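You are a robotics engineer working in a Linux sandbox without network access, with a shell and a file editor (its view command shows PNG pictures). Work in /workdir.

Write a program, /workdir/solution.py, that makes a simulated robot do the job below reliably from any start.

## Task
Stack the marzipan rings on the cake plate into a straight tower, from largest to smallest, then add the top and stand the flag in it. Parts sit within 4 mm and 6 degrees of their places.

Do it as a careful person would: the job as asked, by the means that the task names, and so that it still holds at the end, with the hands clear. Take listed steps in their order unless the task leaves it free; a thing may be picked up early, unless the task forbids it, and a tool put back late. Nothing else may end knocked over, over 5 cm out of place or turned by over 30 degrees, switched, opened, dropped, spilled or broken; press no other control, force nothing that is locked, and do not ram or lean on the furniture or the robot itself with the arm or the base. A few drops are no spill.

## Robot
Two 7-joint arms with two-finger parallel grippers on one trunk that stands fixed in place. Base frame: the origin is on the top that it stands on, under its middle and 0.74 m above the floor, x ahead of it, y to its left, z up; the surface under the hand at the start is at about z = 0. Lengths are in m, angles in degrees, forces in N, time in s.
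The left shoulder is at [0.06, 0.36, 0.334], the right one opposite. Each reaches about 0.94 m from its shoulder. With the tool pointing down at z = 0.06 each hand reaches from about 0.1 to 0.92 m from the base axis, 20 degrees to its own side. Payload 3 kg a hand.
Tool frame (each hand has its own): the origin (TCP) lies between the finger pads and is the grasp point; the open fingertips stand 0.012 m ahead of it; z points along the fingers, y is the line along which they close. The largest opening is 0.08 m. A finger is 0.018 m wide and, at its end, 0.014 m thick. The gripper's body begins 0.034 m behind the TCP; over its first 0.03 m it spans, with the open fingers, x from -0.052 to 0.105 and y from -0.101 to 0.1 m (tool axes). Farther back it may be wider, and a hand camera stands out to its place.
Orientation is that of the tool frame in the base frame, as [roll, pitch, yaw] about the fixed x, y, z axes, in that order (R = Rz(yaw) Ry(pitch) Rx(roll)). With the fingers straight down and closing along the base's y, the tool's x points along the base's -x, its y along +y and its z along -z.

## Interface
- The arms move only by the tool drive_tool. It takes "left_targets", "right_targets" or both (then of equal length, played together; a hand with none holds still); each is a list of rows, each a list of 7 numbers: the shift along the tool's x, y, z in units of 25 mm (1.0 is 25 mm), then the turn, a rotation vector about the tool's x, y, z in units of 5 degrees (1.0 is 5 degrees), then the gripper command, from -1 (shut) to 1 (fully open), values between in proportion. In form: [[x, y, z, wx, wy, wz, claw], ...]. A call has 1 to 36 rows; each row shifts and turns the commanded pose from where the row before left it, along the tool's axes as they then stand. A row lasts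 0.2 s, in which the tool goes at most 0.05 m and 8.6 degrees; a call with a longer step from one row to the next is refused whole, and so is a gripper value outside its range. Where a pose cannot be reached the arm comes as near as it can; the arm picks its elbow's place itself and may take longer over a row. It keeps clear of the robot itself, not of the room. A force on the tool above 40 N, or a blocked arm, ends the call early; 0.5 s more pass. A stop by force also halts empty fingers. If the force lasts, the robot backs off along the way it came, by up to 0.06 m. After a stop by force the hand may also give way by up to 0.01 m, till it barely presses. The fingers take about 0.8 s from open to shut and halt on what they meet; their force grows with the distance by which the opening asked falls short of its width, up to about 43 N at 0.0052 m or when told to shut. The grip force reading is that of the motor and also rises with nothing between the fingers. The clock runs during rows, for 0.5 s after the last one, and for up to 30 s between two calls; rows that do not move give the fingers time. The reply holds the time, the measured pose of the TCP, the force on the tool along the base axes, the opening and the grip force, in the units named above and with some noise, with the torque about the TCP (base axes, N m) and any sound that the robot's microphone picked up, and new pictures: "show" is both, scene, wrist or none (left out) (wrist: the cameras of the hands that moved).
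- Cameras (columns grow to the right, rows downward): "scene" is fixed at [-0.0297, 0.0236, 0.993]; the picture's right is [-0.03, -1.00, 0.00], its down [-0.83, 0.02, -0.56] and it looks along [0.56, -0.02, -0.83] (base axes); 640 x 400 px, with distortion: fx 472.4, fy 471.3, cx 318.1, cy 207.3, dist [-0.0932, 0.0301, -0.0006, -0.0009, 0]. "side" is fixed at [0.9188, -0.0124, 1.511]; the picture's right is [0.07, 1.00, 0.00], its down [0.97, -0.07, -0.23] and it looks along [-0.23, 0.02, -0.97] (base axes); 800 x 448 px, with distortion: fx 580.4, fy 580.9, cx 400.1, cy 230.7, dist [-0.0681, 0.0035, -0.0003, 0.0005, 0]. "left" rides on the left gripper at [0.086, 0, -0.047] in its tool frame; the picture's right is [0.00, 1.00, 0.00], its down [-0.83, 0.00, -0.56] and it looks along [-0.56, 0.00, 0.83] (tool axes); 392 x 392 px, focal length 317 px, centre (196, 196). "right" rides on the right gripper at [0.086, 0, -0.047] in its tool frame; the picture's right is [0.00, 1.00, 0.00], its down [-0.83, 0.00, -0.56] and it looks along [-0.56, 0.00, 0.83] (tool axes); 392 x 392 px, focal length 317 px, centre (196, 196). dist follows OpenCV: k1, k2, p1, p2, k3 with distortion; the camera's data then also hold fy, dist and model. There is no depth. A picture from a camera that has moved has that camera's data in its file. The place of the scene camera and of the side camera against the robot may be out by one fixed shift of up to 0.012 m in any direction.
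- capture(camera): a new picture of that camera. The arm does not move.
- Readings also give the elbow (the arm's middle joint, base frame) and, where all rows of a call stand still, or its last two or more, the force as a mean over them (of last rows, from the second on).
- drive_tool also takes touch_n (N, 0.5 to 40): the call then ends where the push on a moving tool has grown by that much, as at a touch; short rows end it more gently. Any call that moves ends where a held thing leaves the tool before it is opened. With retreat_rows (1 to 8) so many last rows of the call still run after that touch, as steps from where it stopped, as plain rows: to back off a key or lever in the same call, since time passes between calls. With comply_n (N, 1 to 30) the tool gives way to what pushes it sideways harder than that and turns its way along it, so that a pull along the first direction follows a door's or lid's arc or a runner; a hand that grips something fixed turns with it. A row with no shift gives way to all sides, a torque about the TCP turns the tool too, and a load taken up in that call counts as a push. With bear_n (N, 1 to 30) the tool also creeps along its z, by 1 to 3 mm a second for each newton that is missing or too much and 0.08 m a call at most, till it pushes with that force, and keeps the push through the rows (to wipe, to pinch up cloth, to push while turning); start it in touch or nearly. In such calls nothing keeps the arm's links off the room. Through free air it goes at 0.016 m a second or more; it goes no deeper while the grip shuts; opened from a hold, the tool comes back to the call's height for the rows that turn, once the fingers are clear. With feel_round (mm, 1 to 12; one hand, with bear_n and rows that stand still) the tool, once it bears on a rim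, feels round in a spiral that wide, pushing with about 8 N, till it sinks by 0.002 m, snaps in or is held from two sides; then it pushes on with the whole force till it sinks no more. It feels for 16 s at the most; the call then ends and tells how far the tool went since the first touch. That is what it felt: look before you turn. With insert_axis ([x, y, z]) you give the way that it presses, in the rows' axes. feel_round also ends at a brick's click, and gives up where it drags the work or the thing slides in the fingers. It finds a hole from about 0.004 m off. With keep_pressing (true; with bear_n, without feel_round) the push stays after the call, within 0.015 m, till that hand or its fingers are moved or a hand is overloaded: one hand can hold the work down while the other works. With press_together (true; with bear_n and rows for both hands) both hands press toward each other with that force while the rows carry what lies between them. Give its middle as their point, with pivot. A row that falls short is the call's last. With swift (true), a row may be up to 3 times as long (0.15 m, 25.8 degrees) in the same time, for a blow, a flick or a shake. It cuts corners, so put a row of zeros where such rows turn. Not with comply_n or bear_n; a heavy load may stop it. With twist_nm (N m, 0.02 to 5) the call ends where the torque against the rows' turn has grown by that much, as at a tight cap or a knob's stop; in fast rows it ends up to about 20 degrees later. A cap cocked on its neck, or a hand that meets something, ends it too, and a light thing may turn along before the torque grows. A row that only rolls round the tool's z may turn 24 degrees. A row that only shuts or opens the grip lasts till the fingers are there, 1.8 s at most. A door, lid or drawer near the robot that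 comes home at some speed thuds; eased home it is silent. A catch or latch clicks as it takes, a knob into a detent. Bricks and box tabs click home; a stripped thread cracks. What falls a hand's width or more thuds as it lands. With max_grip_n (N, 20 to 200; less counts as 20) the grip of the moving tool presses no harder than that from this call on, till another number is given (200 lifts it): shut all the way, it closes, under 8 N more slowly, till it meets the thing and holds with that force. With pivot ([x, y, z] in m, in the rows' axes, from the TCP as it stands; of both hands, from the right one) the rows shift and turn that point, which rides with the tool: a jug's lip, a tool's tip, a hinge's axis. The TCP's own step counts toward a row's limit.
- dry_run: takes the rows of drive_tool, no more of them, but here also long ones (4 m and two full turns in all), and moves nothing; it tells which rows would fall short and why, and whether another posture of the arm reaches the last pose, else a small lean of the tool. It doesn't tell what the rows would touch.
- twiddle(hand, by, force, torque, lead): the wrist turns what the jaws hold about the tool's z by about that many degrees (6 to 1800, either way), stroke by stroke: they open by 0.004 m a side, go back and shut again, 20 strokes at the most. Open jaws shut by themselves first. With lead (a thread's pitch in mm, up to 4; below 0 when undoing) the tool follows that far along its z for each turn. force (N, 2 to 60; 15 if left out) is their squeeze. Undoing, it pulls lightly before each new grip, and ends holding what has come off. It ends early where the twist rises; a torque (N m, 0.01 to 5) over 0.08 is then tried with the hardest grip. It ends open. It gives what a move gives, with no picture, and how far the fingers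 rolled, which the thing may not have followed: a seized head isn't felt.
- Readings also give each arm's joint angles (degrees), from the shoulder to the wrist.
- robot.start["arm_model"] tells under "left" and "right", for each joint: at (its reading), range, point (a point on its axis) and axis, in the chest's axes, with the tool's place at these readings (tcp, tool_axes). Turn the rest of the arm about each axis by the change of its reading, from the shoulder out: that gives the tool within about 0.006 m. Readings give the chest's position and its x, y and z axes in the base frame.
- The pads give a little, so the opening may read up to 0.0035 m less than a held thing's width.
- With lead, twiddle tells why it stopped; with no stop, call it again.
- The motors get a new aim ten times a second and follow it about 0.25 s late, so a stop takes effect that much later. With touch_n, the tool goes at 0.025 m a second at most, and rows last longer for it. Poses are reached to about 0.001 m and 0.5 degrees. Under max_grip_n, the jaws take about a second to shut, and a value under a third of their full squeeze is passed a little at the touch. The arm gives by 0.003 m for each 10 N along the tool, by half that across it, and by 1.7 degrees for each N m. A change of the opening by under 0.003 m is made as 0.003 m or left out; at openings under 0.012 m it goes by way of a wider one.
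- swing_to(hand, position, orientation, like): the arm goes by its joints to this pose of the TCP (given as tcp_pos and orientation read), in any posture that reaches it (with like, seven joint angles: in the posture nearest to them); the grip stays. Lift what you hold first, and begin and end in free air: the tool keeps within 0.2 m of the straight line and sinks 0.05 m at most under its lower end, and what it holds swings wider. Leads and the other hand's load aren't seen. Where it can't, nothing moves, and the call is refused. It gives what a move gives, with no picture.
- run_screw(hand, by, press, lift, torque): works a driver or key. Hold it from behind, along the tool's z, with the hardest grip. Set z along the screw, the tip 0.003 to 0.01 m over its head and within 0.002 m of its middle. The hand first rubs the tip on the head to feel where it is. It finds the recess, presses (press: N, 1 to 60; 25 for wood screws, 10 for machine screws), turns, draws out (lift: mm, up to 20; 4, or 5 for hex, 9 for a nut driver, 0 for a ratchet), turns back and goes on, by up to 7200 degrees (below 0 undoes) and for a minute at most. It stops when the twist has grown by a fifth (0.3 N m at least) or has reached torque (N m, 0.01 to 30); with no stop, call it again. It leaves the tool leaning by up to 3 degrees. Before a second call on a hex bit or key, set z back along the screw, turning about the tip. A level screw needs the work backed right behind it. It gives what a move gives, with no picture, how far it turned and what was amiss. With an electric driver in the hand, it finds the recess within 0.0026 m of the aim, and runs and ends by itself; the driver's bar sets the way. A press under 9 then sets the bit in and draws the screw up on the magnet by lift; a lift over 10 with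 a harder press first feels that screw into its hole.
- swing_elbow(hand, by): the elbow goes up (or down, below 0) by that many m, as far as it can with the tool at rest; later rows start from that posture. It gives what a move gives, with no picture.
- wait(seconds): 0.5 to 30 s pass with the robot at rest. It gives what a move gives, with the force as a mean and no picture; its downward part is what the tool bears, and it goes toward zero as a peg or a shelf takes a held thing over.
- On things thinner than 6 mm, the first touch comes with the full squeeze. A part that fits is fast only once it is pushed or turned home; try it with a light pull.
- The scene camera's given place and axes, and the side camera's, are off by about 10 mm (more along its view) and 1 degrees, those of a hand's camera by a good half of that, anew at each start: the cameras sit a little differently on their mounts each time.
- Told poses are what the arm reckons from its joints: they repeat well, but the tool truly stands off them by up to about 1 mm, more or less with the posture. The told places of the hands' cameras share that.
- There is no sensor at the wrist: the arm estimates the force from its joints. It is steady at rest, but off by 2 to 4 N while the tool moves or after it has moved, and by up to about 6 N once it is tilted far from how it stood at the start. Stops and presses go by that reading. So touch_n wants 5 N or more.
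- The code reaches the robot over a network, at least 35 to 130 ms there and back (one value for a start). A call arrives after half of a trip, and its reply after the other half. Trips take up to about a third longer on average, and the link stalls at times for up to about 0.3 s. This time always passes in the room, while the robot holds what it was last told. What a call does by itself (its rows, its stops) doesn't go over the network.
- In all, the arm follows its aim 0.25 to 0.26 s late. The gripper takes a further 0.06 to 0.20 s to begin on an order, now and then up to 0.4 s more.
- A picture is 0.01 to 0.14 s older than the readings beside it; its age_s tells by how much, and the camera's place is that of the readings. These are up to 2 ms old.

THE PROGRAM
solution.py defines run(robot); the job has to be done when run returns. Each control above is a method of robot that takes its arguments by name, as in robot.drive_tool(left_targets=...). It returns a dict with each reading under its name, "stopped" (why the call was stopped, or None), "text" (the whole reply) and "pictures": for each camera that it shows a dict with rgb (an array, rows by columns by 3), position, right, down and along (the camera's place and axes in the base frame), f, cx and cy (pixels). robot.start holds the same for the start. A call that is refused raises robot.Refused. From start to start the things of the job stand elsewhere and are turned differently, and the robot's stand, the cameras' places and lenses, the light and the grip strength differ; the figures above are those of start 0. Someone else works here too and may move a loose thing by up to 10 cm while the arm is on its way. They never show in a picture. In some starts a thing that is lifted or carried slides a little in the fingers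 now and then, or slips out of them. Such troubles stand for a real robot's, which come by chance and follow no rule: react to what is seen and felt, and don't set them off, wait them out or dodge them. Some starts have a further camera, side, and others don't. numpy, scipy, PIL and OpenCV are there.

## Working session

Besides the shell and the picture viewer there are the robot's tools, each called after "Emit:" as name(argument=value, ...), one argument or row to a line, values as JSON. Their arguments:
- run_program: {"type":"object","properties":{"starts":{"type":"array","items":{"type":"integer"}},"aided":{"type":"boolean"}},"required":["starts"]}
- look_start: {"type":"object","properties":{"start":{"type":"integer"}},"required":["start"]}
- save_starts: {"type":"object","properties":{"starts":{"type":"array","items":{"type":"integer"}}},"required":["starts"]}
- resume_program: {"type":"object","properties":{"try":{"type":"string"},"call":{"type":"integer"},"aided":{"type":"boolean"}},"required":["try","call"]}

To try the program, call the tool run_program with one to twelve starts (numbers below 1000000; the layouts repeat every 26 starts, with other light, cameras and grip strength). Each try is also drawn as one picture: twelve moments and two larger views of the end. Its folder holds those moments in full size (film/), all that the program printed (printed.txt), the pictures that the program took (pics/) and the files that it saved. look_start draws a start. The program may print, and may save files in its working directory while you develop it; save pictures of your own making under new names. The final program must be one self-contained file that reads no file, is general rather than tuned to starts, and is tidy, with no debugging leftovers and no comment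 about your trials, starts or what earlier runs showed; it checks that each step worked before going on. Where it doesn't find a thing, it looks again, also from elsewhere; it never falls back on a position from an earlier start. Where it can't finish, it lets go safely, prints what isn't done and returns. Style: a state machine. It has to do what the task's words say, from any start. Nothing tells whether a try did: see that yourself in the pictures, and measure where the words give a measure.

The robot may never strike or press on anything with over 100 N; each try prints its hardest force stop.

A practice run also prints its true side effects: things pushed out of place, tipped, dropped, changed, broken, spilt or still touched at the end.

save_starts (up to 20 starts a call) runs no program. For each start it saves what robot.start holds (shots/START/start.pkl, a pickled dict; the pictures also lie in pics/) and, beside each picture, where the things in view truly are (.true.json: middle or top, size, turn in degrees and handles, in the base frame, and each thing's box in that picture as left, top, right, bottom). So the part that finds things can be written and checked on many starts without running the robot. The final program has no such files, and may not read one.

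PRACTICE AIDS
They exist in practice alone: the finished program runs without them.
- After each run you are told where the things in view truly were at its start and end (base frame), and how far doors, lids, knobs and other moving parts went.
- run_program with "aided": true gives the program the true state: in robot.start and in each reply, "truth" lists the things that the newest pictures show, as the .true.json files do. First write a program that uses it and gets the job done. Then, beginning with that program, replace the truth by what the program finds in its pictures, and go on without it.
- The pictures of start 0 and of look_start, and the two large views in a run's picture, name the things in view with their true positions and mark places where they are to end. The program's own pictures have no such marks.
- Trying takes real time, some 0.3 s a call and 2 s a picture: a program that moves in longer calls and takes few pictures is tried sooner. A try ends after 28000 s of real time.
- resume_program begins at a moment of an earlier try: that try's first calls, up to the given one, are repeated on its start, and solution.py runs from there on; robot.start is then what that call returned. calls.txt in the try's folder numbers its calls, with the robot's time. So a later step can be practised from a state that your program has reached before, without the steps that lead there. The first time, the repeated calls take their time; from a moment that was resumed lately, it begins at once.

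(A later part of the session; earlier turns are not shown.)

```bash
cd /workdir/dev && cat p2_vision.py
```

```text
# -------------------------------------------------------------------- vision

CHANNELS = {
    "red": lambda r, g, b: r,
    "green": lambda r, g, b: g,
    "warmth": lambda r, g, b: r - b,
    "white": lambda r, g, b: 3 * r - 2 * b,
    "icing": lambda r, g, b: b / (r + 30),
    "straw": lambda r, g, b: r + g - b,
    "brass": lambda r, g, b: -200 * b / (g + 10),
    "cloth": lambda r, g, b: r - 2 * g + b / 2,
}


class Picture:
    """A hand camera's picture.  Its pose follows the calibration of that camera."""

    def __init__(self, camera, shot, tcp, gap):
        self.camera, self.gap = camera, gap
        self.tool = Pose(np.array(tcp), Camera.axes_of(shot) @ camera.told.axes.T)
        self.focal, self.centre = shot["f"], np.array([shot["cx"], shot["cy"]]) - 0.5
        self.rgb = np.asarray(shot["rgb"], dtype=np.float32)
        self.size = np.array(self.rgb.shape[1::-1])
        self.crusts = {}

    @property
    def pose(self):
        mount = self.camera.mount
        return Pose(self.tool.world(mount.pos), self.tool.axes @ mount.axes)

    def project(self, points):
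        """Pixels and depths of points."""
        local = self.pose.local(points)
        depth = np.maximum(local[..., 2], 0.01)
        return self.centre + self.focal * local[..., :2] / depth[..., None], depth

    def channel(self, name, depth):
        """Warmth is red less blue; crust is warmth with the icing lines filled in."""
        if name == "colour":
            return self.rgb
        if name != "crust":
            return np.ascontiguousarray(CHANNELS[name](*np.moveaxis(self.rgb, -1, 0)))
        warmth = self.channel("warmth", depth)
        width = (int(2.5 * MM * self.focal / depth) | 1) + 2
        if width not in self.crusts:
            disc = cv2.getStructuringElement(cv2.MORPH_ELLIPSE, (width, width))
            self.crusts[width] = cv2.morphologyEx(warmth, cv2.MORPH_CLOSE, disc)
        return self.crusts[width]

    def shows(self, points, border=3):
        """Which points lie inside the picture and clear of the fingers."""
        pixels, depth = self.project(points)
        seen = ((pixels > border) & (pixels < self.size - 1 - border)).all(axis=-1) & (depth > 0.02)
        eye = self.camera.mount.pos
        rays = self.tool.local(points) - eye
        rays[np.abs(rays) < 1e-9] = 1e-9
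        margin = self.camera.doubt + 1.5 * MM
        for mirror in ([1, 1, 1], [1, -1, 1]):
            for low, high in finger_boxes(self.gap):
                near = (np.subtract(low, margin) - eye * mirror) / (rays * mirror)
                far = (np.add(high, margin) - eye * mirror) / (rays * mirror)
                seen &= np.minimum(near, far).max(axis=-1) > np.maximum(near, far).min(axis=-1)
        return seen

    def overlooks(self, body):
        """Whether the body is seen steeply enough to be measured."""
        return angle_between(unit(self.pose.pos - body.middle), UP) < 50

    def lines_up(self, one, other):
        """Whether two bodies lie on about the same line of sight."""
        eye = self.pose.pos
        return np.linalg.norm(np.cross(unit(one.middle - eye), other.middle - eye)) < 0.02

    def read(self, image, pixels):
        pixels = pixels.astype(np.float32)
        return cv2.remap(image, pixels[..., 0], pixels[..., 1], cv2.INTER_LINEAR,
                         borderMode=cv2.BORDER_REPLICATE)

    def from_above(self, channel, z, cell):
        """The channel on the level plane at z: (values with NaN where unseen, places)."""
        eye = self.pose.pos
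        ahead = self.pose.axes[:, 2]
        depth = (eye[2] - z) / max(-ahead[2], 0.5)
        steps = np.arange(-0.85 * depth, 0.85 * depth, cell)
        places = np.stack(np.meshgrid(steps, steps, [0.0], indexing="ij"), axis=-1)[:, :, 0]
        places += eye + depth * ahead
        places[..., 2] = z
        image = cv2.GaussianBlur(self.channel(channel, depth), (0, 0),
                                 0.4 * cell * self.focal / depth)
        values = self.read(image, self.project(places)[0])
        values[~self.shows(places, 0)] = np.nan
        return values, places


class Camera:
    """Where a hand camera sits on its tool: as told, and as calibrated."""

    def __init__(self, tool, shot):
        self.told = Pose(tool.local(np.array(shot["position"])), tool.axes.T @ self.axes_of(shot))
        self.mount = self.told
        self.doubt = 6 * MM

    @staticmethod
    def axes_of(shot):
        axes = np.stack([shot["right"], shot["down"], shot["along"]], axis=1)
        return Rotation.from_matrix(axes).as_matrix()


Edges = namedtuple("Edges", "points normals pixels found seen")
EDGE_STEP = 20
EDGE_BLOOM = 0.4


def find_edges(picture, body, others, reach):
    """Search the picture across the body's outlines, up to `reach` to either side."""
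    eye, axes = picture.pose
    results = [(np.zeros((0, 3)), np.zeros((0, 2)), np.zeros((0, 2)), np.zeros(0, dtype=bool))]
    total = 0
    for outline, points, normals in body.outlines(eye):
        total += len(points)
        keep = picture.shows(points)
        for other in others:
            if not outline.stark or other.middle[2] > body.middle[2] - 8 * MM:
                keep &= ~other.covers(eye, points + MM * normals, 1.2 * MM)
        if not keep.any():
            continue
        points, normals = points[keep], unit((normals[keep] @ axes)[:, :2])
        pixels, depth = picture.project(points)
        depth = np.median(depth)
        span = max(2.5, reach * picture.focal / depth)
        offsets = np.arange(-round(2 * span) - 3, round(2 * span) + 4) / 2
        lines = pixels[:, None] + offsets[:, None] * normals[:, None]
        along = (normals[:, ::-1] * [1, -1])[:, None]
        image = picture.channel(outline.channel, depth)
        values = sum(picture.read(image, lines + k * along) for k in (-0.8, 0, 0.8)) / 3
        steps = values[:, :-6] - values[:, 6:]
        sharp = steps + values[:, 2:-4] - values[:, 4:-2]
        if outline.channel == "colour":
            steps, sharp = (np.linalg.norm(v, axis=-1) for v in (steps, sharp))
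        offsets = offsets[3:-3]
        peaks = (sharp[:, 1:-1] >= sharp[:, :-2]) & (sharp[:, 1:-1] > sharp[:, 2:])
        liking = peaks * sharp[:, 1:-1] * np.exp(-0.6 * (offsets[1:-1] / span) ** 2)
        rows, best = np.arange(len(points)), liking.argmax(axis=1) + 1
        before, at, after = (sharp[rows, best + k] for k in (-1, 0, 1))
        shift = offsets[best] + 0.25 * (before - after) / np.minimum(before - 2 * at + after, -1e-6)
        found = (liking.max(axis=1) > 0) & (steps[rows, best] > EDGE_STEP)
        results.append((body.frame.local(points), normals,
                        pixels + np.where(found, shift - EDGE_BLOOM, 0)[:, None] * normals, found))
    points, normals, pixels, found = map(np.concatenate, zip(*results))
    return Edges(points, normals, pixels, found, len(points) / total)


def edge_misses(picture, body, edges):
    """Miss of each edge point, in units of its usual scatter, and that unit in pixels."""
    pixels, depth = picture.project(body.frame.world(edges.points))
    scatter = np.hypot(0.5, 0.3 * MM * picture.focal / depth)
    return ((pixels - edges.pixels) * edges.normals).sum(axis=1) / scatter, scatter


class Match(namedtuple("Match", "body share seen")):
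    """`seen` is how much of the outline was in view, `share` how much of that was there."""

    @property
    def merit(self):
        return self.share * min(self.seen / 0.25, 1)

    def good(self, seen=0.35):
        return self.seen >= seen and self.share >= 0.65


def compare(pictures, body, others):
    hits, seen = [], 0
    for picture in pictures:
        edges = find_edges(picture, body, others, 1.5 * MM)
        hits.extend(edges.found & (np.abs(edge_misses(picture, body, edges)[0]) < 2.2))
        seen += edges.seen
    return Match(body, sum(hits) / max(len(hits), 1), seen)


# What is known of a body beforehand: the spreads along three axes of its point at the
# height `pivot`, and of its tilt about these axes.
Belief = namedtuple("Belief", "shift tilt pivot axes", defaults=(0, np.eye(3)))
LEVEL = Belief((0.03, 0.03, 0.5 * MM), (0.3, 0.3, 0.3))
LOOSE = Belief((0.03, 0.03, 6 * MM), (12, 12, 12))
NEARBY = Belief((3 * MM, 3 * MM, MM), (1, 1, 1))
STACKED = Belief((4 * MM, 4 * MM, 0.3 * MM), (0.2, 0.2, 0.2))
STANDING = Belief((MM, MM, 1.5 * MM), (4, 4, 4))
WIDEST = np.array([16, 12, 8, 5, 3, 1.5, 1.5]) * MM
WIDE = np.array([8, 5, 3, 1.5, 1.5]) * MM
NARROW = np.array([4, 2, 1.5]) * MM
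SHARED_ERROR = 3


def fit(sightings, beliefs, others=(), reaches=WIDE, camera=None):
    """Move bodies, and a camera's mount if given, till outlines and edges agree.

    `sightings` are (picture, body) pairs; `beliefs` maps each body to its Belief.
    """
    slots = {body: slice(6 * i, 6 * i + 6) for i, body in enumerate(beliefs)}
    believed = {body: body.copy() for body in beliefs}
    size = 6 * len(beliefs) + 6
    mount_slot = slice(size - 6, size)
    mount_spread = np.repeat([10 * MM, np.radians(0.8)], 3)
    for reach in reaches:
        measured = [(picture, body, find_edges(picture, body,
                                               [o for o in others if o is not body], reach))
                    for picture, body in sightings]
        for _ in range(3):
            normal, pull = np.zeros((size, size)), np.zeros(size)
            for picture, body, edges in measured:
                misses, scatter = edge_misses(picture, body, edges)
                points = body.frame.world(edges.points)
                local = picture.pose.local(points)
                across = (edges.normals * local[:, :2]).sum(axis=1) / local[:, 2]
                slope = np.column_stack([edges.normals, -across])
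                slope *= (picture.focal / local[:, 2] / scatter)[:, None]
                in_base = slope @ picture.pose.axes.T
                rows = np.zeros((len(points), size))
                rows[:, slots[body]] = np.hstack([in_base, np.cross(points - body.pos, in_base)])
                if picture.camera is camera:
                    rows[:, mount_slot] = -np.hstack([slope, np.cross(local, slope)])
                weights = edges.found / (1 + (misses * MM / reach) ** 2) / SHARED_ERROR ** 2
                normal += rows.T @ (rows * weights[:, None])
                pull -= rows.T @ (misses * weights)
            for body, belief in beliefs.items():
                axes = np.kron(np.eye(2), belief.axes)
                spread = np.concatenate([belief.shift, np.radians(belief.tilt)])
                lever = np.eye(6)
                lever[:3, 3:] = np.cross(belief.pivot * body.axis, np.eye(3))
                stiffness = lever.T @ axes @ np.diag(spread ** -2.0) @ axes.T @ lever
                drift = np.concatenate([body.pos - believed[body].pos,
                                        np.cross(believed[body].axis, body.axis)])
                normal[slots[body], slots[body]] += stiffness
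                pull[slots[body]] -= stiffness @ drift
            normal[mount_slot, mount_slot] += np.diag(mount_spread ** -2.0)
            if camera:
                told, mount = camera.told, camera.mount
                twist = Rotation.from_matrix(told.axes.T @ mount.axes).as_rotvec()
                pull[mount_slot] -= np.concatenate([told.local(mount.pos), twist]) / mount_spread ** 2
            step = np.linalg.solve(normal, pull)
            for body, slot in slots.items():
                body.pos = body.pos + step[slot][:3]
                body.axis = rotation(step[slot][3:]) @ body.axis
            if camera:
                shift, twist = step[mount_slot].reshape(2, 3)
                camera.mount = Pose(mount.world(shift), mount.axes @ rotation(twist))


def match(pictures, guess, belief, others, reaches=WIDE):
    body = guess.copy()
    fit([(picture, body) for picture in pictures], {body: belief}, others, reaches)
    return compare(pictures, body, others)


def best_match(pictures, guesses, belief, others, reaches=WIDE):
    """Fit from one guess after another, till one of them leaves no doubt."""
    best = None
    for guess in guesses:
        found = match(pictures, guess, belief, others, reaches)
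        if not best or found.merit > best.merit + 0.04:
            best = found
        if best.share > 0.88:
            break
    return best


def match_loose(pictures, guess, others):
    """Fit a part that may lean.  The smaller it is, the farther it leans over an edge."""
    shape = guess.shape
    if shape is FLAG:
        guesses = [guess.upright(guess.pos).swung(0.07 * hinge, 0) for hinge in spokes(6)]
        return best_match(pictures, [guess, *guesses], STANDING, others)
    found = match(pictures, guess, LOOSE, others)
    if found.share > 0.8 or shape.radius > 0.035:
        return found
    lower = guess.upright(guess.middle - UP * (shape.height / 2 + 4 * MM))
    guesses = [lower.swung(hinge * 9 * MM / shape.radius, shape.height / 2) for hinge in spokes(6)]
    return best_match(pictures, [found.body, *guesses], LOOSE, others, WIDEST[1:])


def match_holder(pictures, guess):
    guesses = [guess.upright(guess.pos + out * radius)
               for radius in (0.011, 0.022) for out in spokes(round(radius / 0.0018))]
    return best_match(pictures, [guess, *guesses], LEVEL, ())


def match_held(picture, load, pivot, others):
    """Fit the top or the flag, which may have slid or swung in the fingers since the grip."""
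    body = load.carried(TOOL, picture.tool)
    belief = Belief((0.7 * MM, 0.7 * MM, 3 * MM), (0.7, 0.7, 1), pivot, picture.tool.axes)
    found = match([picture], body, belief, others, WIDE[1:])
    if body.shape is TOP and found.share > 0.75:
        return found
    guesses = [body.swung(np.radians(swing) * picture.tool.axes[:, 1], pivot)
               for swing in sorted(range(-40, 41, 4), key=abs)]
    return best_match([picture], guesses, belief._replace(tilt=(0.7, 3, 1)), others, WIDE[1:])


class Imprint:
    """A ring's icing as seen when it is gripped, to follow it in the fingers.

    A slide is six numbers: a shift and a rotation vector in the tool frame.
    """

    SPREAD = np.array([5 * MM, 2 * MM, 5 * MM, 0.1, 0.2, 0.07])
    SLIDES = np.array(list(product(np.arange(-9, 10, 1.5) * MM, [0], np.arange(-3, 13, 1.5) * MM,
                                   np.arange(-3, 4) * 0.07, np.arange(-4, 5) * 0.09, [0])))

    def __init__(self, picture, load):
        self.body, self.slide = load, np.zeros(6)
        body = load.carried(TOOL, picture.tool)
        grid = np.stack(np.meshgrid(*(np.arange(0, n, 3) for n in picture.size)), axis=-1)
        pixels = grid.reshape(-1, 2)
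        rays = np.column_stack([(pixels - picture.centre) / picture.focal, np.ones(len(pixels))])
        points, hit = body.struck(picture.pose.pos, rays @ picture.pose.axes.T)
        hit = (hit & picture.shows(points)).reshape(grid.shape[:2]).astype(np.uint8)
        inner = cv2.erode(hit, np.ones((5, 5))).ravel() > 0
        self.points = picture.tool.local(points[inner])
        self.looks = [self.sample(picture, image, self.slide, self.points)
                      for image in self.images(picture)]

    @staticmethod
    def images(picture):
        image = picture.channel("icing", 1)
        return [cv2.GaussianBlur(image, (0, 0), blur) for blur in (3, 1)]

    @staticmethod
    def sample(picture, image, slides, points):
        """The image at the points after each slide, with mean 0 and spread 1."""
        moved = points @ np.swapaxes(rotation(slides[..., 3:]), -1, -2) + slides[..., None, :3]
        pixels = picture.project(picture.tool.world(moved))[0]
        values = map_coordinates(image, [pixels[..., 1], pixels[..., 0]], order=1, mode="nearest")
        values -= values.mean(axis=-1, keepdims=True)
        return values / (values.std(axis=-1, keepdims=True) + 1e-6)

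    def follow(self, picture):
        """The part as it now lies in the tool frame, or None if it is not recognised."""
        images = self.images(picture)
        seen = np.flatnonzero(picture.shows(picture.tool.world(self.points), 0))

        def refine(slide):
            for image, look in zip(images, self.looks):
                def misses(scaled):
                    values = self.sample(picture, image, scaled * self.SPREAD, self.points[seen])
                    return np.concatenate([np.tanh(values - look[seen]) / 2, scaled])

                slide = least_squares(misses, slide / self.SPREAD, diff_step=1e-3,
                                      xtol=1e-3).x * self.SPREAD
            values = self.sample(picture, images[1], slide, self.points[seen])
            return np.mean(values * self.looks[1][seen]), slide

        likeness, slide = refine(self.slide)
        if likeness < 0.85:
            few = seen[::len(seen) // 300 + 1]
            rough = self.sample(picture, images[0], self.SLIDES, self.points[few]) @ self.looks[0][few]
            likeness, slide = max([(likeness, slide), *map(refine, self.SLIDES[np.argsort(-rough)[:6]])],
                                  key=lambda result: result[0])
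        self.likeness = likeness
        if likeness < 0.6:
            return None
        self.slide = slide
        return self.body.carried(TOOL, Pose(slide[:3], rotation(slide[3:])))


def likely_places(picture, shape, z, count):
    """Places on the level z where the picture looks most like the shape."""
    probe, cell = shape.probe, 2.5 * MM
    values, places = picture.from_above(probe.channel, z + probe.height, cell)
    rim = int(max(probe.lows) / cell) + 2
    padded = np.pad(values, rim, constant_values=np.nan)

    def shifted(offset):
        row, column = rim + np.round(offset[:2] / cell).astype(int)
        return padded[row:row + values.shape[0], column:column + values.shape[1]]

    score = np.zeros_like(values)
    for out in spokes(24):
        low = np.max([shifted(out * radius) for radius in probe.lows], axis=0)
        score += np.nan_to_num(np.clip(shifted(out * probe.high) - low, -20, 70)) / 24
    score = cv2.GaussianBlur(score, (0, 0), 1)
    peaks = np.argwhere((score == cv2.dilate(score, np.ones((9, 9)))) & (score > 14))
    peaks = sorted(map(tuple, peaks), key=lambda peak: -score[peak])
    return [places[peak] - UP * probe.height for peak in peaks[:count]]


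def cloth_share(pictures, flag, direction):
    """Share of a cloth flying in this direction that shows red in the pictures."""
    points = flag.cloth_points(direction)
    red = []
    for picture in pictures:
        pixels = picture.project(points)[0][None]
        values = picture.read(picture.channel("cloth", 1), pixels)[0]
        red.extend(values[picture.shows(points)] > 40)
    return sum(red) / max(len(red), len(points))


def fly_cloth(pictures, flag):
    """Turn the flag's cloth to where the pictures show it; return how much of it they show."""
    directions = spokes(36) @ flag.frame.axes.T
    shares = np.array([cloth_share(pictures, flag, direction) for direction in directions])
    best = np.argmax(shares + (np.roll(shares, 1) + np.roll(shares, -1)) / 2)
    flag.side = directions[best]
    return shares[best]


BOARD_HEIGHT = 11.2 * MM
# The board's corners, measured from the flag holder, which is a part of it.
BOARD = (np.array([-0.295, -0.481]), np.array([0.045, 0.379]))


def board_contrast(picture, board):
    """How clearly the picture shows the edges of a dark board at this pose."""
    corners = np.column_stack([box_corners(*BOARD)[[0, 1, 3, 2]], np.zeros(4)])
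    sides = np.roll(corners, -1, axis=0) - corners
    rim = corners + np.linspace(0.05, 0.95, 25)[:, None, None] * sides
    outward = 9 * MM * unit(np.cross(UP, sides))
    inside, outside = (board.world(rim + k * outward).reshape(-1, 3) for k in (-1, 1))
    inner, outer = (picture.read(picture.rgb, picture.project(points)[0][None])[0]
                    for points in (inside, outside))
    steps = np.minimum(np.linalg.norm(outer - inner, axis=1), 60)
    steps = steps[picture.shows(inside) & picture.shows(outside)]
    return steps.sum() / max(len(steps), 30)
```

```bash
cd /workdir/dev && cat p3_motion.py p4_grips.py
```

```text
# -------------------------------------------------------------------- motion

DOWN = np.diag([-1.0, 1.0, -1.0])
OPEN = 0.08
# The hand behind its fingers, as boxes in the tool frame: palm, camera bracket and flange.
HAND = (([-0.033, -0.102, -0.2], [0.033, 0.102, -0.034]),
        ([-0.054, -0.026, -0.11], [0.107, 0.026, -0.034]),
        ([-0.047, -0.047, -0.2], [0.047, 0.047, -0.09]))
HAND_CORNERS = np.concatenate([box_corners(*box) for box in HAND])
ARM_RADIUS = 0.058
MAX_ROWS = 36


class Setback(Exception):
    """A step did not work; the job takes stock and tries again."""


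def attitude(yaw, pitch=0.0):
    """Tool axes, fingers down.  A pitch above zero raises the camera's side."""
    return turn("z", yaw) @ DOWN @ turn("y", pitch)


class Room:
    """What a hand has to keep clear of: parts, the ground and the leaflet.

    The leaflet leans back from behind the board, so all that strip is kept clear.
    """

    def __init__(self, bodies, board):
        self.points = np.concatenate([np.zeros((0, 3))] + [body.points() for body in bodies])
        self.plates = [body for body in bodies if body.shape is PLATE]
        self.board = board

    def ground_gap(self, points):
        """The least height of the points above the table, the board or the plate's rim."""
        ground = np.full(len(points), BOARD_HEIGHT)
        if self.board:
            ground *= box_distance(self.board.local(points)[:, :2], *BOARD) < 6 * MM
        for plate in self.plates:
            radii = np.linalg.norm((points - plate.pos)[:, :2], axis=1)
            ground[radii < PLATE.radius + 6 * MM] = plate.pos[2] + PLATE.height
        return (points[:, 2] - ground).min()

    def leaflet_gap(self, points):
        if not self.board:
            return np.inf
        x, y, z = self.board.local(points).T
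        face = 0.9 * (x - BOARD[0][0] + 0.02 + 0.45 * z)
        beside = np.abs(y - np.mean(BOARD, axis=0)[1]) - 0.32
        beyond = np.stack([face, beside, z - 0.255], axis=1)
        return box_distance(beyond, [-2] * 3, [0] * 3).min()

    def clearance(self, hand, pose, opening, load=None):
        """The least gap between these and the arm, the hand or the load in its fingers."""
        local = pose.local(self.points)
        local = local[np.abs(local[:, :2]).max(axis=1) < 0.2]
        mirrored = np.column_stack([local[:, 0], np.abs(local[:, 1]), local[:, 2]])
        gaps = [box_distance(mirrored, *box).min(initial=1) for box in finger_boxes(opening)]
        corners = pose.world(HAND_CORNERS)
        gaps += [box_distance(local, *box).min(initial=1) - 3 * MM for box in HAND]
        gaps += [self.ground_gap(corners) - 3 * MM, self.leaflet_gap(corners)]
        arm = hand.forearm(pose)
        tall = self.points[self.points[:, 2] > 0.08]
        gaps += [np.linalg.norm(tall[:, None] - arm, axis=-1).min(initial=1) - ARM_RADIUS,
                 self.leaflet_gap(arm) - ARM_RADIUS]
        if load:
            points = load.points()
            box = points.min(axis=0), points.max(axis=0)
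            gaps += [box_distance(local, *box).min(initial=1),
                     self.leaflet_gap(pose.world(box_corners(*box)))]
        return min(gaps)

    def route(self, hand, goal, opening, load):
        """The lowest way to the goal that keeps well clear: straight, or up, across and down."""
        ends = [(pose, self.clearance(hand, pose, opening, load)) for pose in (hand.pose, goal)]

        def slack(pose):
            wanted = min(gap - 2 * MM + 0.3 * (apart(pose.pos, end.pos)
                                               + 0.1 * np.linalg.norm(pose.axes - end.axes))
                         for end, gap in ends)
            return self.clearance(hand, pose, opening, load) - min(wanted, 0.02)

        ways = [[goal]]
        for height in np.arange(min(hand.pose.pos[2], goal.pos[2]) + 0.03, 0.46, 0.03):
            ways.append([hand.within_reach(end.shifted(UP * (height - end.pos[2])))
                         for end, _ in ends if end.pos[2] < height] + [goal])
        for way in ways:
            if all(slack(pose) >= 0 for leg in zip([hand.pose] + way, way)
                   for pose in hand.between(*leg, np.linspace(0, 1, hand.steps(*leg, 0.02) + 1))):
                return way
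        raise Setback("there is no clear way")


class Hand:
    REACH = 0.695
    MAX_TWIST = 125

    def __init__(self, robot, name):
        self.robot, self.name = robot, name
        self.side = 1 if name == "left" else -1
        self.shoulder = np.add(robot.start["chest position"],
                               robot.start["arm_model"][name]["point"][1])
        self.rest = Pose(self.shoulder + [0.6, 0.1 * self.side, 0.0], attitude(0))
        self.note(robot.start)
        self.opening = OPEN
        self.camera = Camera(self.pose, robot.start["pictures"][name])

    def note(self, reply):
        axes = Rotation.from_euler("xyz", reply[f"{self.name}_orientation"], degrees=True)
        self.pose = Pose(np.array(reply[f"{self.name}_tcp_pos"]), axes.as_matrix())
        self.gap = reply[f"{self.name}_finger_gap"]
        self.squeeze = reply[f"{self.name}_grasp_force"]
        self.joints = reply[f"{self.name}_joint angles"]
        self.elbow = np.array(reply[f"{self.name}_elbow"])

    @property
    def holding(self):
        return self.squeeze > 1 and self.gap > 3 * MM

    @property
    def contorted(self):
        return abs(self.joints[2]) > 50

    def forearm(self, pose):
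        """Middles of balls that fill the arm's end.  The forearm bulges to the inner side."""
        wrist, axis = self.wrist(pose), pose.axes[:, 2]
        back = unit(self.shoulder - wrist)
        to_elbow = unit(back + min(1.3 * (0.8 - self.stretch(pose)), 0.6) * UP)
        inward = self.side * unit(np.cross(back, axis))
        return np.array([pose.pos - 0.207 * axis] + [
            wrist + along * to_elbow + aside * inward
            for along, aside in ((0, 0), (0, 0.07), (0.07, 0), (0.07, 0.06), (0.14, 0.03))])

    def wrist(self, pose):
        axis = pose.axes[:, 2]
        flange = pose.pos - 0.207 * axis
        back = self.shoulder - flange
        return flange + 0.088 * unit(back - (back @ axis) * axis)

    def stretch(self, pose):
        return np.linalg.norm(self.wrist(pose) - self.shoulder)

    @property
    def elbow_swing(self):
        """How far the elbow has swung aside from its highest place."""
        line = unit(self.wrist(self.pose) - self.shoulder)
        return angle_between(unit(np.cross(line, UP)), unit(np.cross(line, self.elbow - self.shoulder)))

    def easy_yaw(self, place):
        """The yaw at which the last joint is in the middle of its range."""
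        x, y, _ = place - self.shoulder
        return np.degrees(np.arctan2(y, x)) - 45 * self.side

    def twist(self, pose):
        level = rotation(-lean_vector(-pose.axes[:, 2])) @ pose.axes @ DOWN
        yaw = np.degrees(np.arctan2(level[1, 0], level[0, 0]))
        return (yaw - self.easy_yaw(pose.pos) + 180) % 360 - 180

    def yaw(self, pose):
        return self.easy_yaw(pose.pos) + self.twist(pose)

    def reaches(self, pose):
        return 0.235 < self.stretch(pose) < self.REACH and abs(self.twist(pose)) < self.MAX_TWIST

    def within_reach(self, pose):
        while self.stretch(pose) > self.REACH:
            pose = pose.shifted(5 * MM * unit((self.shoulder - pose.pos) * [1, 1, 0]))
        return pose

    def facing(self, target, distance, axes):
        """The pose with these axes from which the camera looks straight at the target."""
        mount = self.camera.told
        return Pose(target - axes @ (mount.pos + distance * mount.axes[:, 2]), axes)

    def steps(self, start, goal, pace):
        """Rows needed from pose to pose."""
        lean = angle_between(start.axes[:, 2], goal.axes[:, 2])
        swing = lean + abs(self.yaw(goal) - self.yaw(start))
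        return int(max(np.linalg.norm(goal.pos - start.pos) / pace, swing / 7.5)) + 1

    def between(self, start, goal, shares):
        """Poses part of the way along, turning the way round that the last joint allows."""
        first, last = (np.concatenate([pose.pos, lean_vector(-pose.axes[:, 2]), [self.yaw(pose)]])
                       for pose in (start, goal))
        for share in shares:
            mix = first + share * (last - first)
            yield Pose(mix[:3], rotation(mix[3:6]) @ attitude(mix[6]))

    def move(self, way, pace=0.045, touch=None, look=False):
        """Go through the poses; return the picture from the end if asked to look.

        With `touch` the move is slow and ends early at that force.
        """
        if self.elbow_swing > 20:
            self.note(self.robot.swing_elbow(hand=self.name, by=0.3))
        poses = [self.pose]
        for goal in way:
            if touch:
                lengths = [1] * self.steps(poses[-1], goal, 4.5 * MM)
            else:
                lengths = [0.4] + [1] * (self.steps(poses[-1], goal, pace) - 1) + [0.5, 0.15]
            poses += self.between(poses[-1], goal, np.cumsum(lengths) / sum(lengths))
        rows = [[*a.local(b.pos) / 0.025,
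                 *Rotation.from_matrix(a.axes.T @ b.axes).as_rotvec(degrees=True) / 5]
                for a, b in zip(poses, poses[1:] + poses[-1:])]
        was_holding = self.holding
        reply = self.drive(rows, look, **({"touch_n": touch} if touch else {}))
        if was_holding and not self.holding:
            raise Setback("it slipped out of the fingers")
        if not touch and np.linalg.norm(self.pose.pos - way[-1].pos) > 8 * MM:
            raise Setback(f"the {self.name} hand fell short: {reply['stopped']}")
        return self.picture(reply["pictures"]) if look else None

    def picture(self, shots=None):
        shots = shots or self.robot.capture(camera=self.name)["pictures"]
        return Picture(self.camera, shots[self.name], self.pose.pos, self.gap)

    def set_fingers(self, opening):
        self.opening = opening
        self.drive([[0] * 6] * 3, False, max_grip_n=20)

    def pinch(self, hold):
        """Close on a part.  The jaws only hold steady while well short of the opening asked."""
        self.set_fingers(hold.width - hold.squeeze)
        if self.opening > 0.01 and (self.squeeze < 4 or self.gap - self.opening < 1.2 * MM):
            self.set_fingers(self.opening - 3.2 * MM)
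        if not self.holding or not -8 * MM < self.gap - hold.width < 4 * MM:
            raise Setback("the fingers did not close on it")

    def drive(self, rows, look, **options):
        rows = [[float(value) for value in (*row, 2 * self.opening / OPEN - 1)] for row in rows]
        while True:
            chunk, rows = rows[:MAX_ROWS], rows[MAX_ROWS:]
            reply = self.robot.drive_tool(**{f"{self.name}_targets": chunk}, **options,
                                          show="wrist" if look and not rows else "none")
            self.note(reply)
            if reply["stopped"] or not rows:
                return reply

    def straighten(self):
        """Bring the elbow back up, with the hand at its place of rest."""
        self.note(self.robot.swing_to(hand=self.name, position=self.rest.pos.tolist(),
                                      orientation=[180, 0, 180], like=[0, 20, 0, 110, 0, 50, 0]))


# --------------------------------------------------------------------- grips

# Marzipan is soft, so the fingers are asked to close only `squeeze` past its width.
# `radius` is where the fingers hold a ring's wall, or 0 to hold the part across.
# `tips` and `waist` are the heights of the fingertips and of the pads' bearing above its underside.
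Hold = namedtuple("Hold", "radius width squeeze opening tips waist", defaults=(3 * MM, 10 * MM))
Grip = namedtuple("Grip", "hand pose opening")
APPROACH = 0.045
RELEASE = 0.013


def hold_for(shape):
    width = 2 * shape.radius
    if shape is FLAG:
        return Hold(0, width, width, 0.032, 90 * MM, 101 * MM)
    if width < 0.07:
        return Hold(0, width, 5.5 * MM, width + 0.014)
    hold = Hold(shape.radius - WALL / 2 - 0.4 * MM, WALL, 3 * MM, 0.034)
    return hold._replace(tips=5 * MM) if shape is RINGS[0] else hold


def fingertips(pose, opening):
    tips = box_corners(*finger_boxes(opening)[0])
    return pose.world(np.concatenate([tips, tips * [1, -1, 1]]))


def strain(hand, pose):
    """Cost of a pose for the arm: it likes a middling twist and some reach to spare."""
    stretch = hand.stretch(pose)
    return (hand.twist(pose) / 100) ** 2 + max(stretch - 0.64, 0.29 - stretch, 0) / 0.05


def crowding(clearance):
    return np.inf if clearance < 0.5 * MM else max(0.016 - clearance, 0) ** 2 / 0.007 ** 2


def cheapest(options, further_cost):
    """The best of (cost, option) pairs; the further cost is worked out only where it matters."""
    least, best = np.inf, None
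    for cost, option in sorted(options, key=lambda pair: pair[0]):
        if cost >= least:
            break
        cost += further_cost(option)
        if cost < least:
            least, best = cost, option
    return best


def plan_grip(part, hands, room):
    """The best way, if any, to take the part with the fingers square to it and clear of the rest."""
    hold, frame = hold_for(part.shape), part.frame
    options = []
    for yaw, pitch, side in product(range(0, 360, 10), (0, -8, 8, -15, 15, -21, 21, 28),
                                    (1, -1) if hold.radius else (0,)):
        axes = frame.axes @ attitude(yaw, pitch)
        pose = Pose(part.pos + hold.waist * part.axis + side * hold.radius * axes[:, 1], axes)
        ahead = 12 * MM + 9 * MM * np.tan(np.radians(abs(pitch)))
        pose = pose.backed(ahead - (hold.waist - hold.tips) / np.cos(np.radians(pitch)))
        rise = max(1.5 * MM - room.ground_gap(fingertips(pose, hold.opening)), 0)
        if rise > 4.5 * MM:
            continue
        pose = pose.backed(rise / np.cos(np.radians(pitch)))
        cost = ((pitch / 8) ** 2 if hold.radius else abs(pitch) / 10) + rise / (1.5 * MM)
        if part.shape is FLAG:
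            toward_camera, toward_finger = part.side @ axes[:, 0], abs(part.side @ axes[:, 1])
            cost += (toward_camera > 0) + 3 * (toward_camera > 0.95) + 9 * (toward_finger > 0.6)
        for hand in hands:
            if hand.reaches(pose) and hand.reaches(pose.backed(APPROACH)):
                across = max(-hand.side * part.pos[1], 0) / 0.05
                options.append((cost + across + strain(hand, pose), Grip(hand, pose, hold.opening)))
    return cheapest(options, lambda grip: crowding(room.clearance(*grip)))


def placing_pose(load, seat, yaw):
    """The tool pose that puts the load (a body in the tool frame) upright on the seat."""
    axes = turn("z", yaw) @ rotation(-lean_vector(DOWN @ load.axis)) @ DOWN
    return Pose(seat - axes @ load.pos, axes)


def present_yaw(hand, load):
    """The yaw for setting the load down as it faces now."""
    spin = hand.pose.axes @ placing_pose(load, hand.pose.pos, 0).axes.T
    return np.degrees(np.arctan2(spin[1, 0], spin[0, 0]))


def plan_placing(hand, load, seat, room):
    """The best yaw for setting the load down.  The flag is to keep facing the same way."""
    options = []
    for yaw in present_yaw(hand, load) + np.arange(0, 360, 15):
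        pose = placing_pose(load, seat, yaw)
        if hand.reaches(pose) and hand.reaches(pose.shifted(0.07 * UP)):
            swing = abs(hand.yaw(pose) - hand.yaw(hand.pose))
            options.append((strain(hand, pose) + swing / (15 if load.shape is FLAG else 90), yaw))
    yaw = cheapest(options, lambda yaw: crowding(
        room.clearance(hand, placing_pose(load, seat, yaw), hand.gap + RELEASE) - 5 * MM))
    if yaw is None:
        raise Setback("there is no room to set it down")
    return yaw


def plan_view(hand, target, distance, yaw, pitch, room, screens):
    """A pose near the one asked for from which the target is seen free of the screens."""
    options = []
    for turned, tipped, farther in product(range(-180, 180, 20), (0, -12, 15, -30), (1, 1.3, 1.7)):
        pose = hand.facing(target, distance * farther, attitude(yaw + turned, pitch + tipped))
        if pitch + tipped > -20 and hand.reaches(pose):
            swing = abs(hand.yaw(pose) - yaw)
            cost = swing / 60 + abs(tipped) / 15 + 3 * (farther - 1) + strain(hand, pose)
            options.append((cost, pose))

    def hindrance(pose):
        eye = pose.world(hand.camera.told.pos)
        hidden = any(screen.covers(eye, target[None], 0.025)[0] for screen in screens)
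        return 3 * hidden + crowding(room.clearance(hand, pose, OPEN) - 0.01)

    pose = cheapest(options, hindrance)
    if not pose:
        raise Setback("there is no room to look")
    return pose
```

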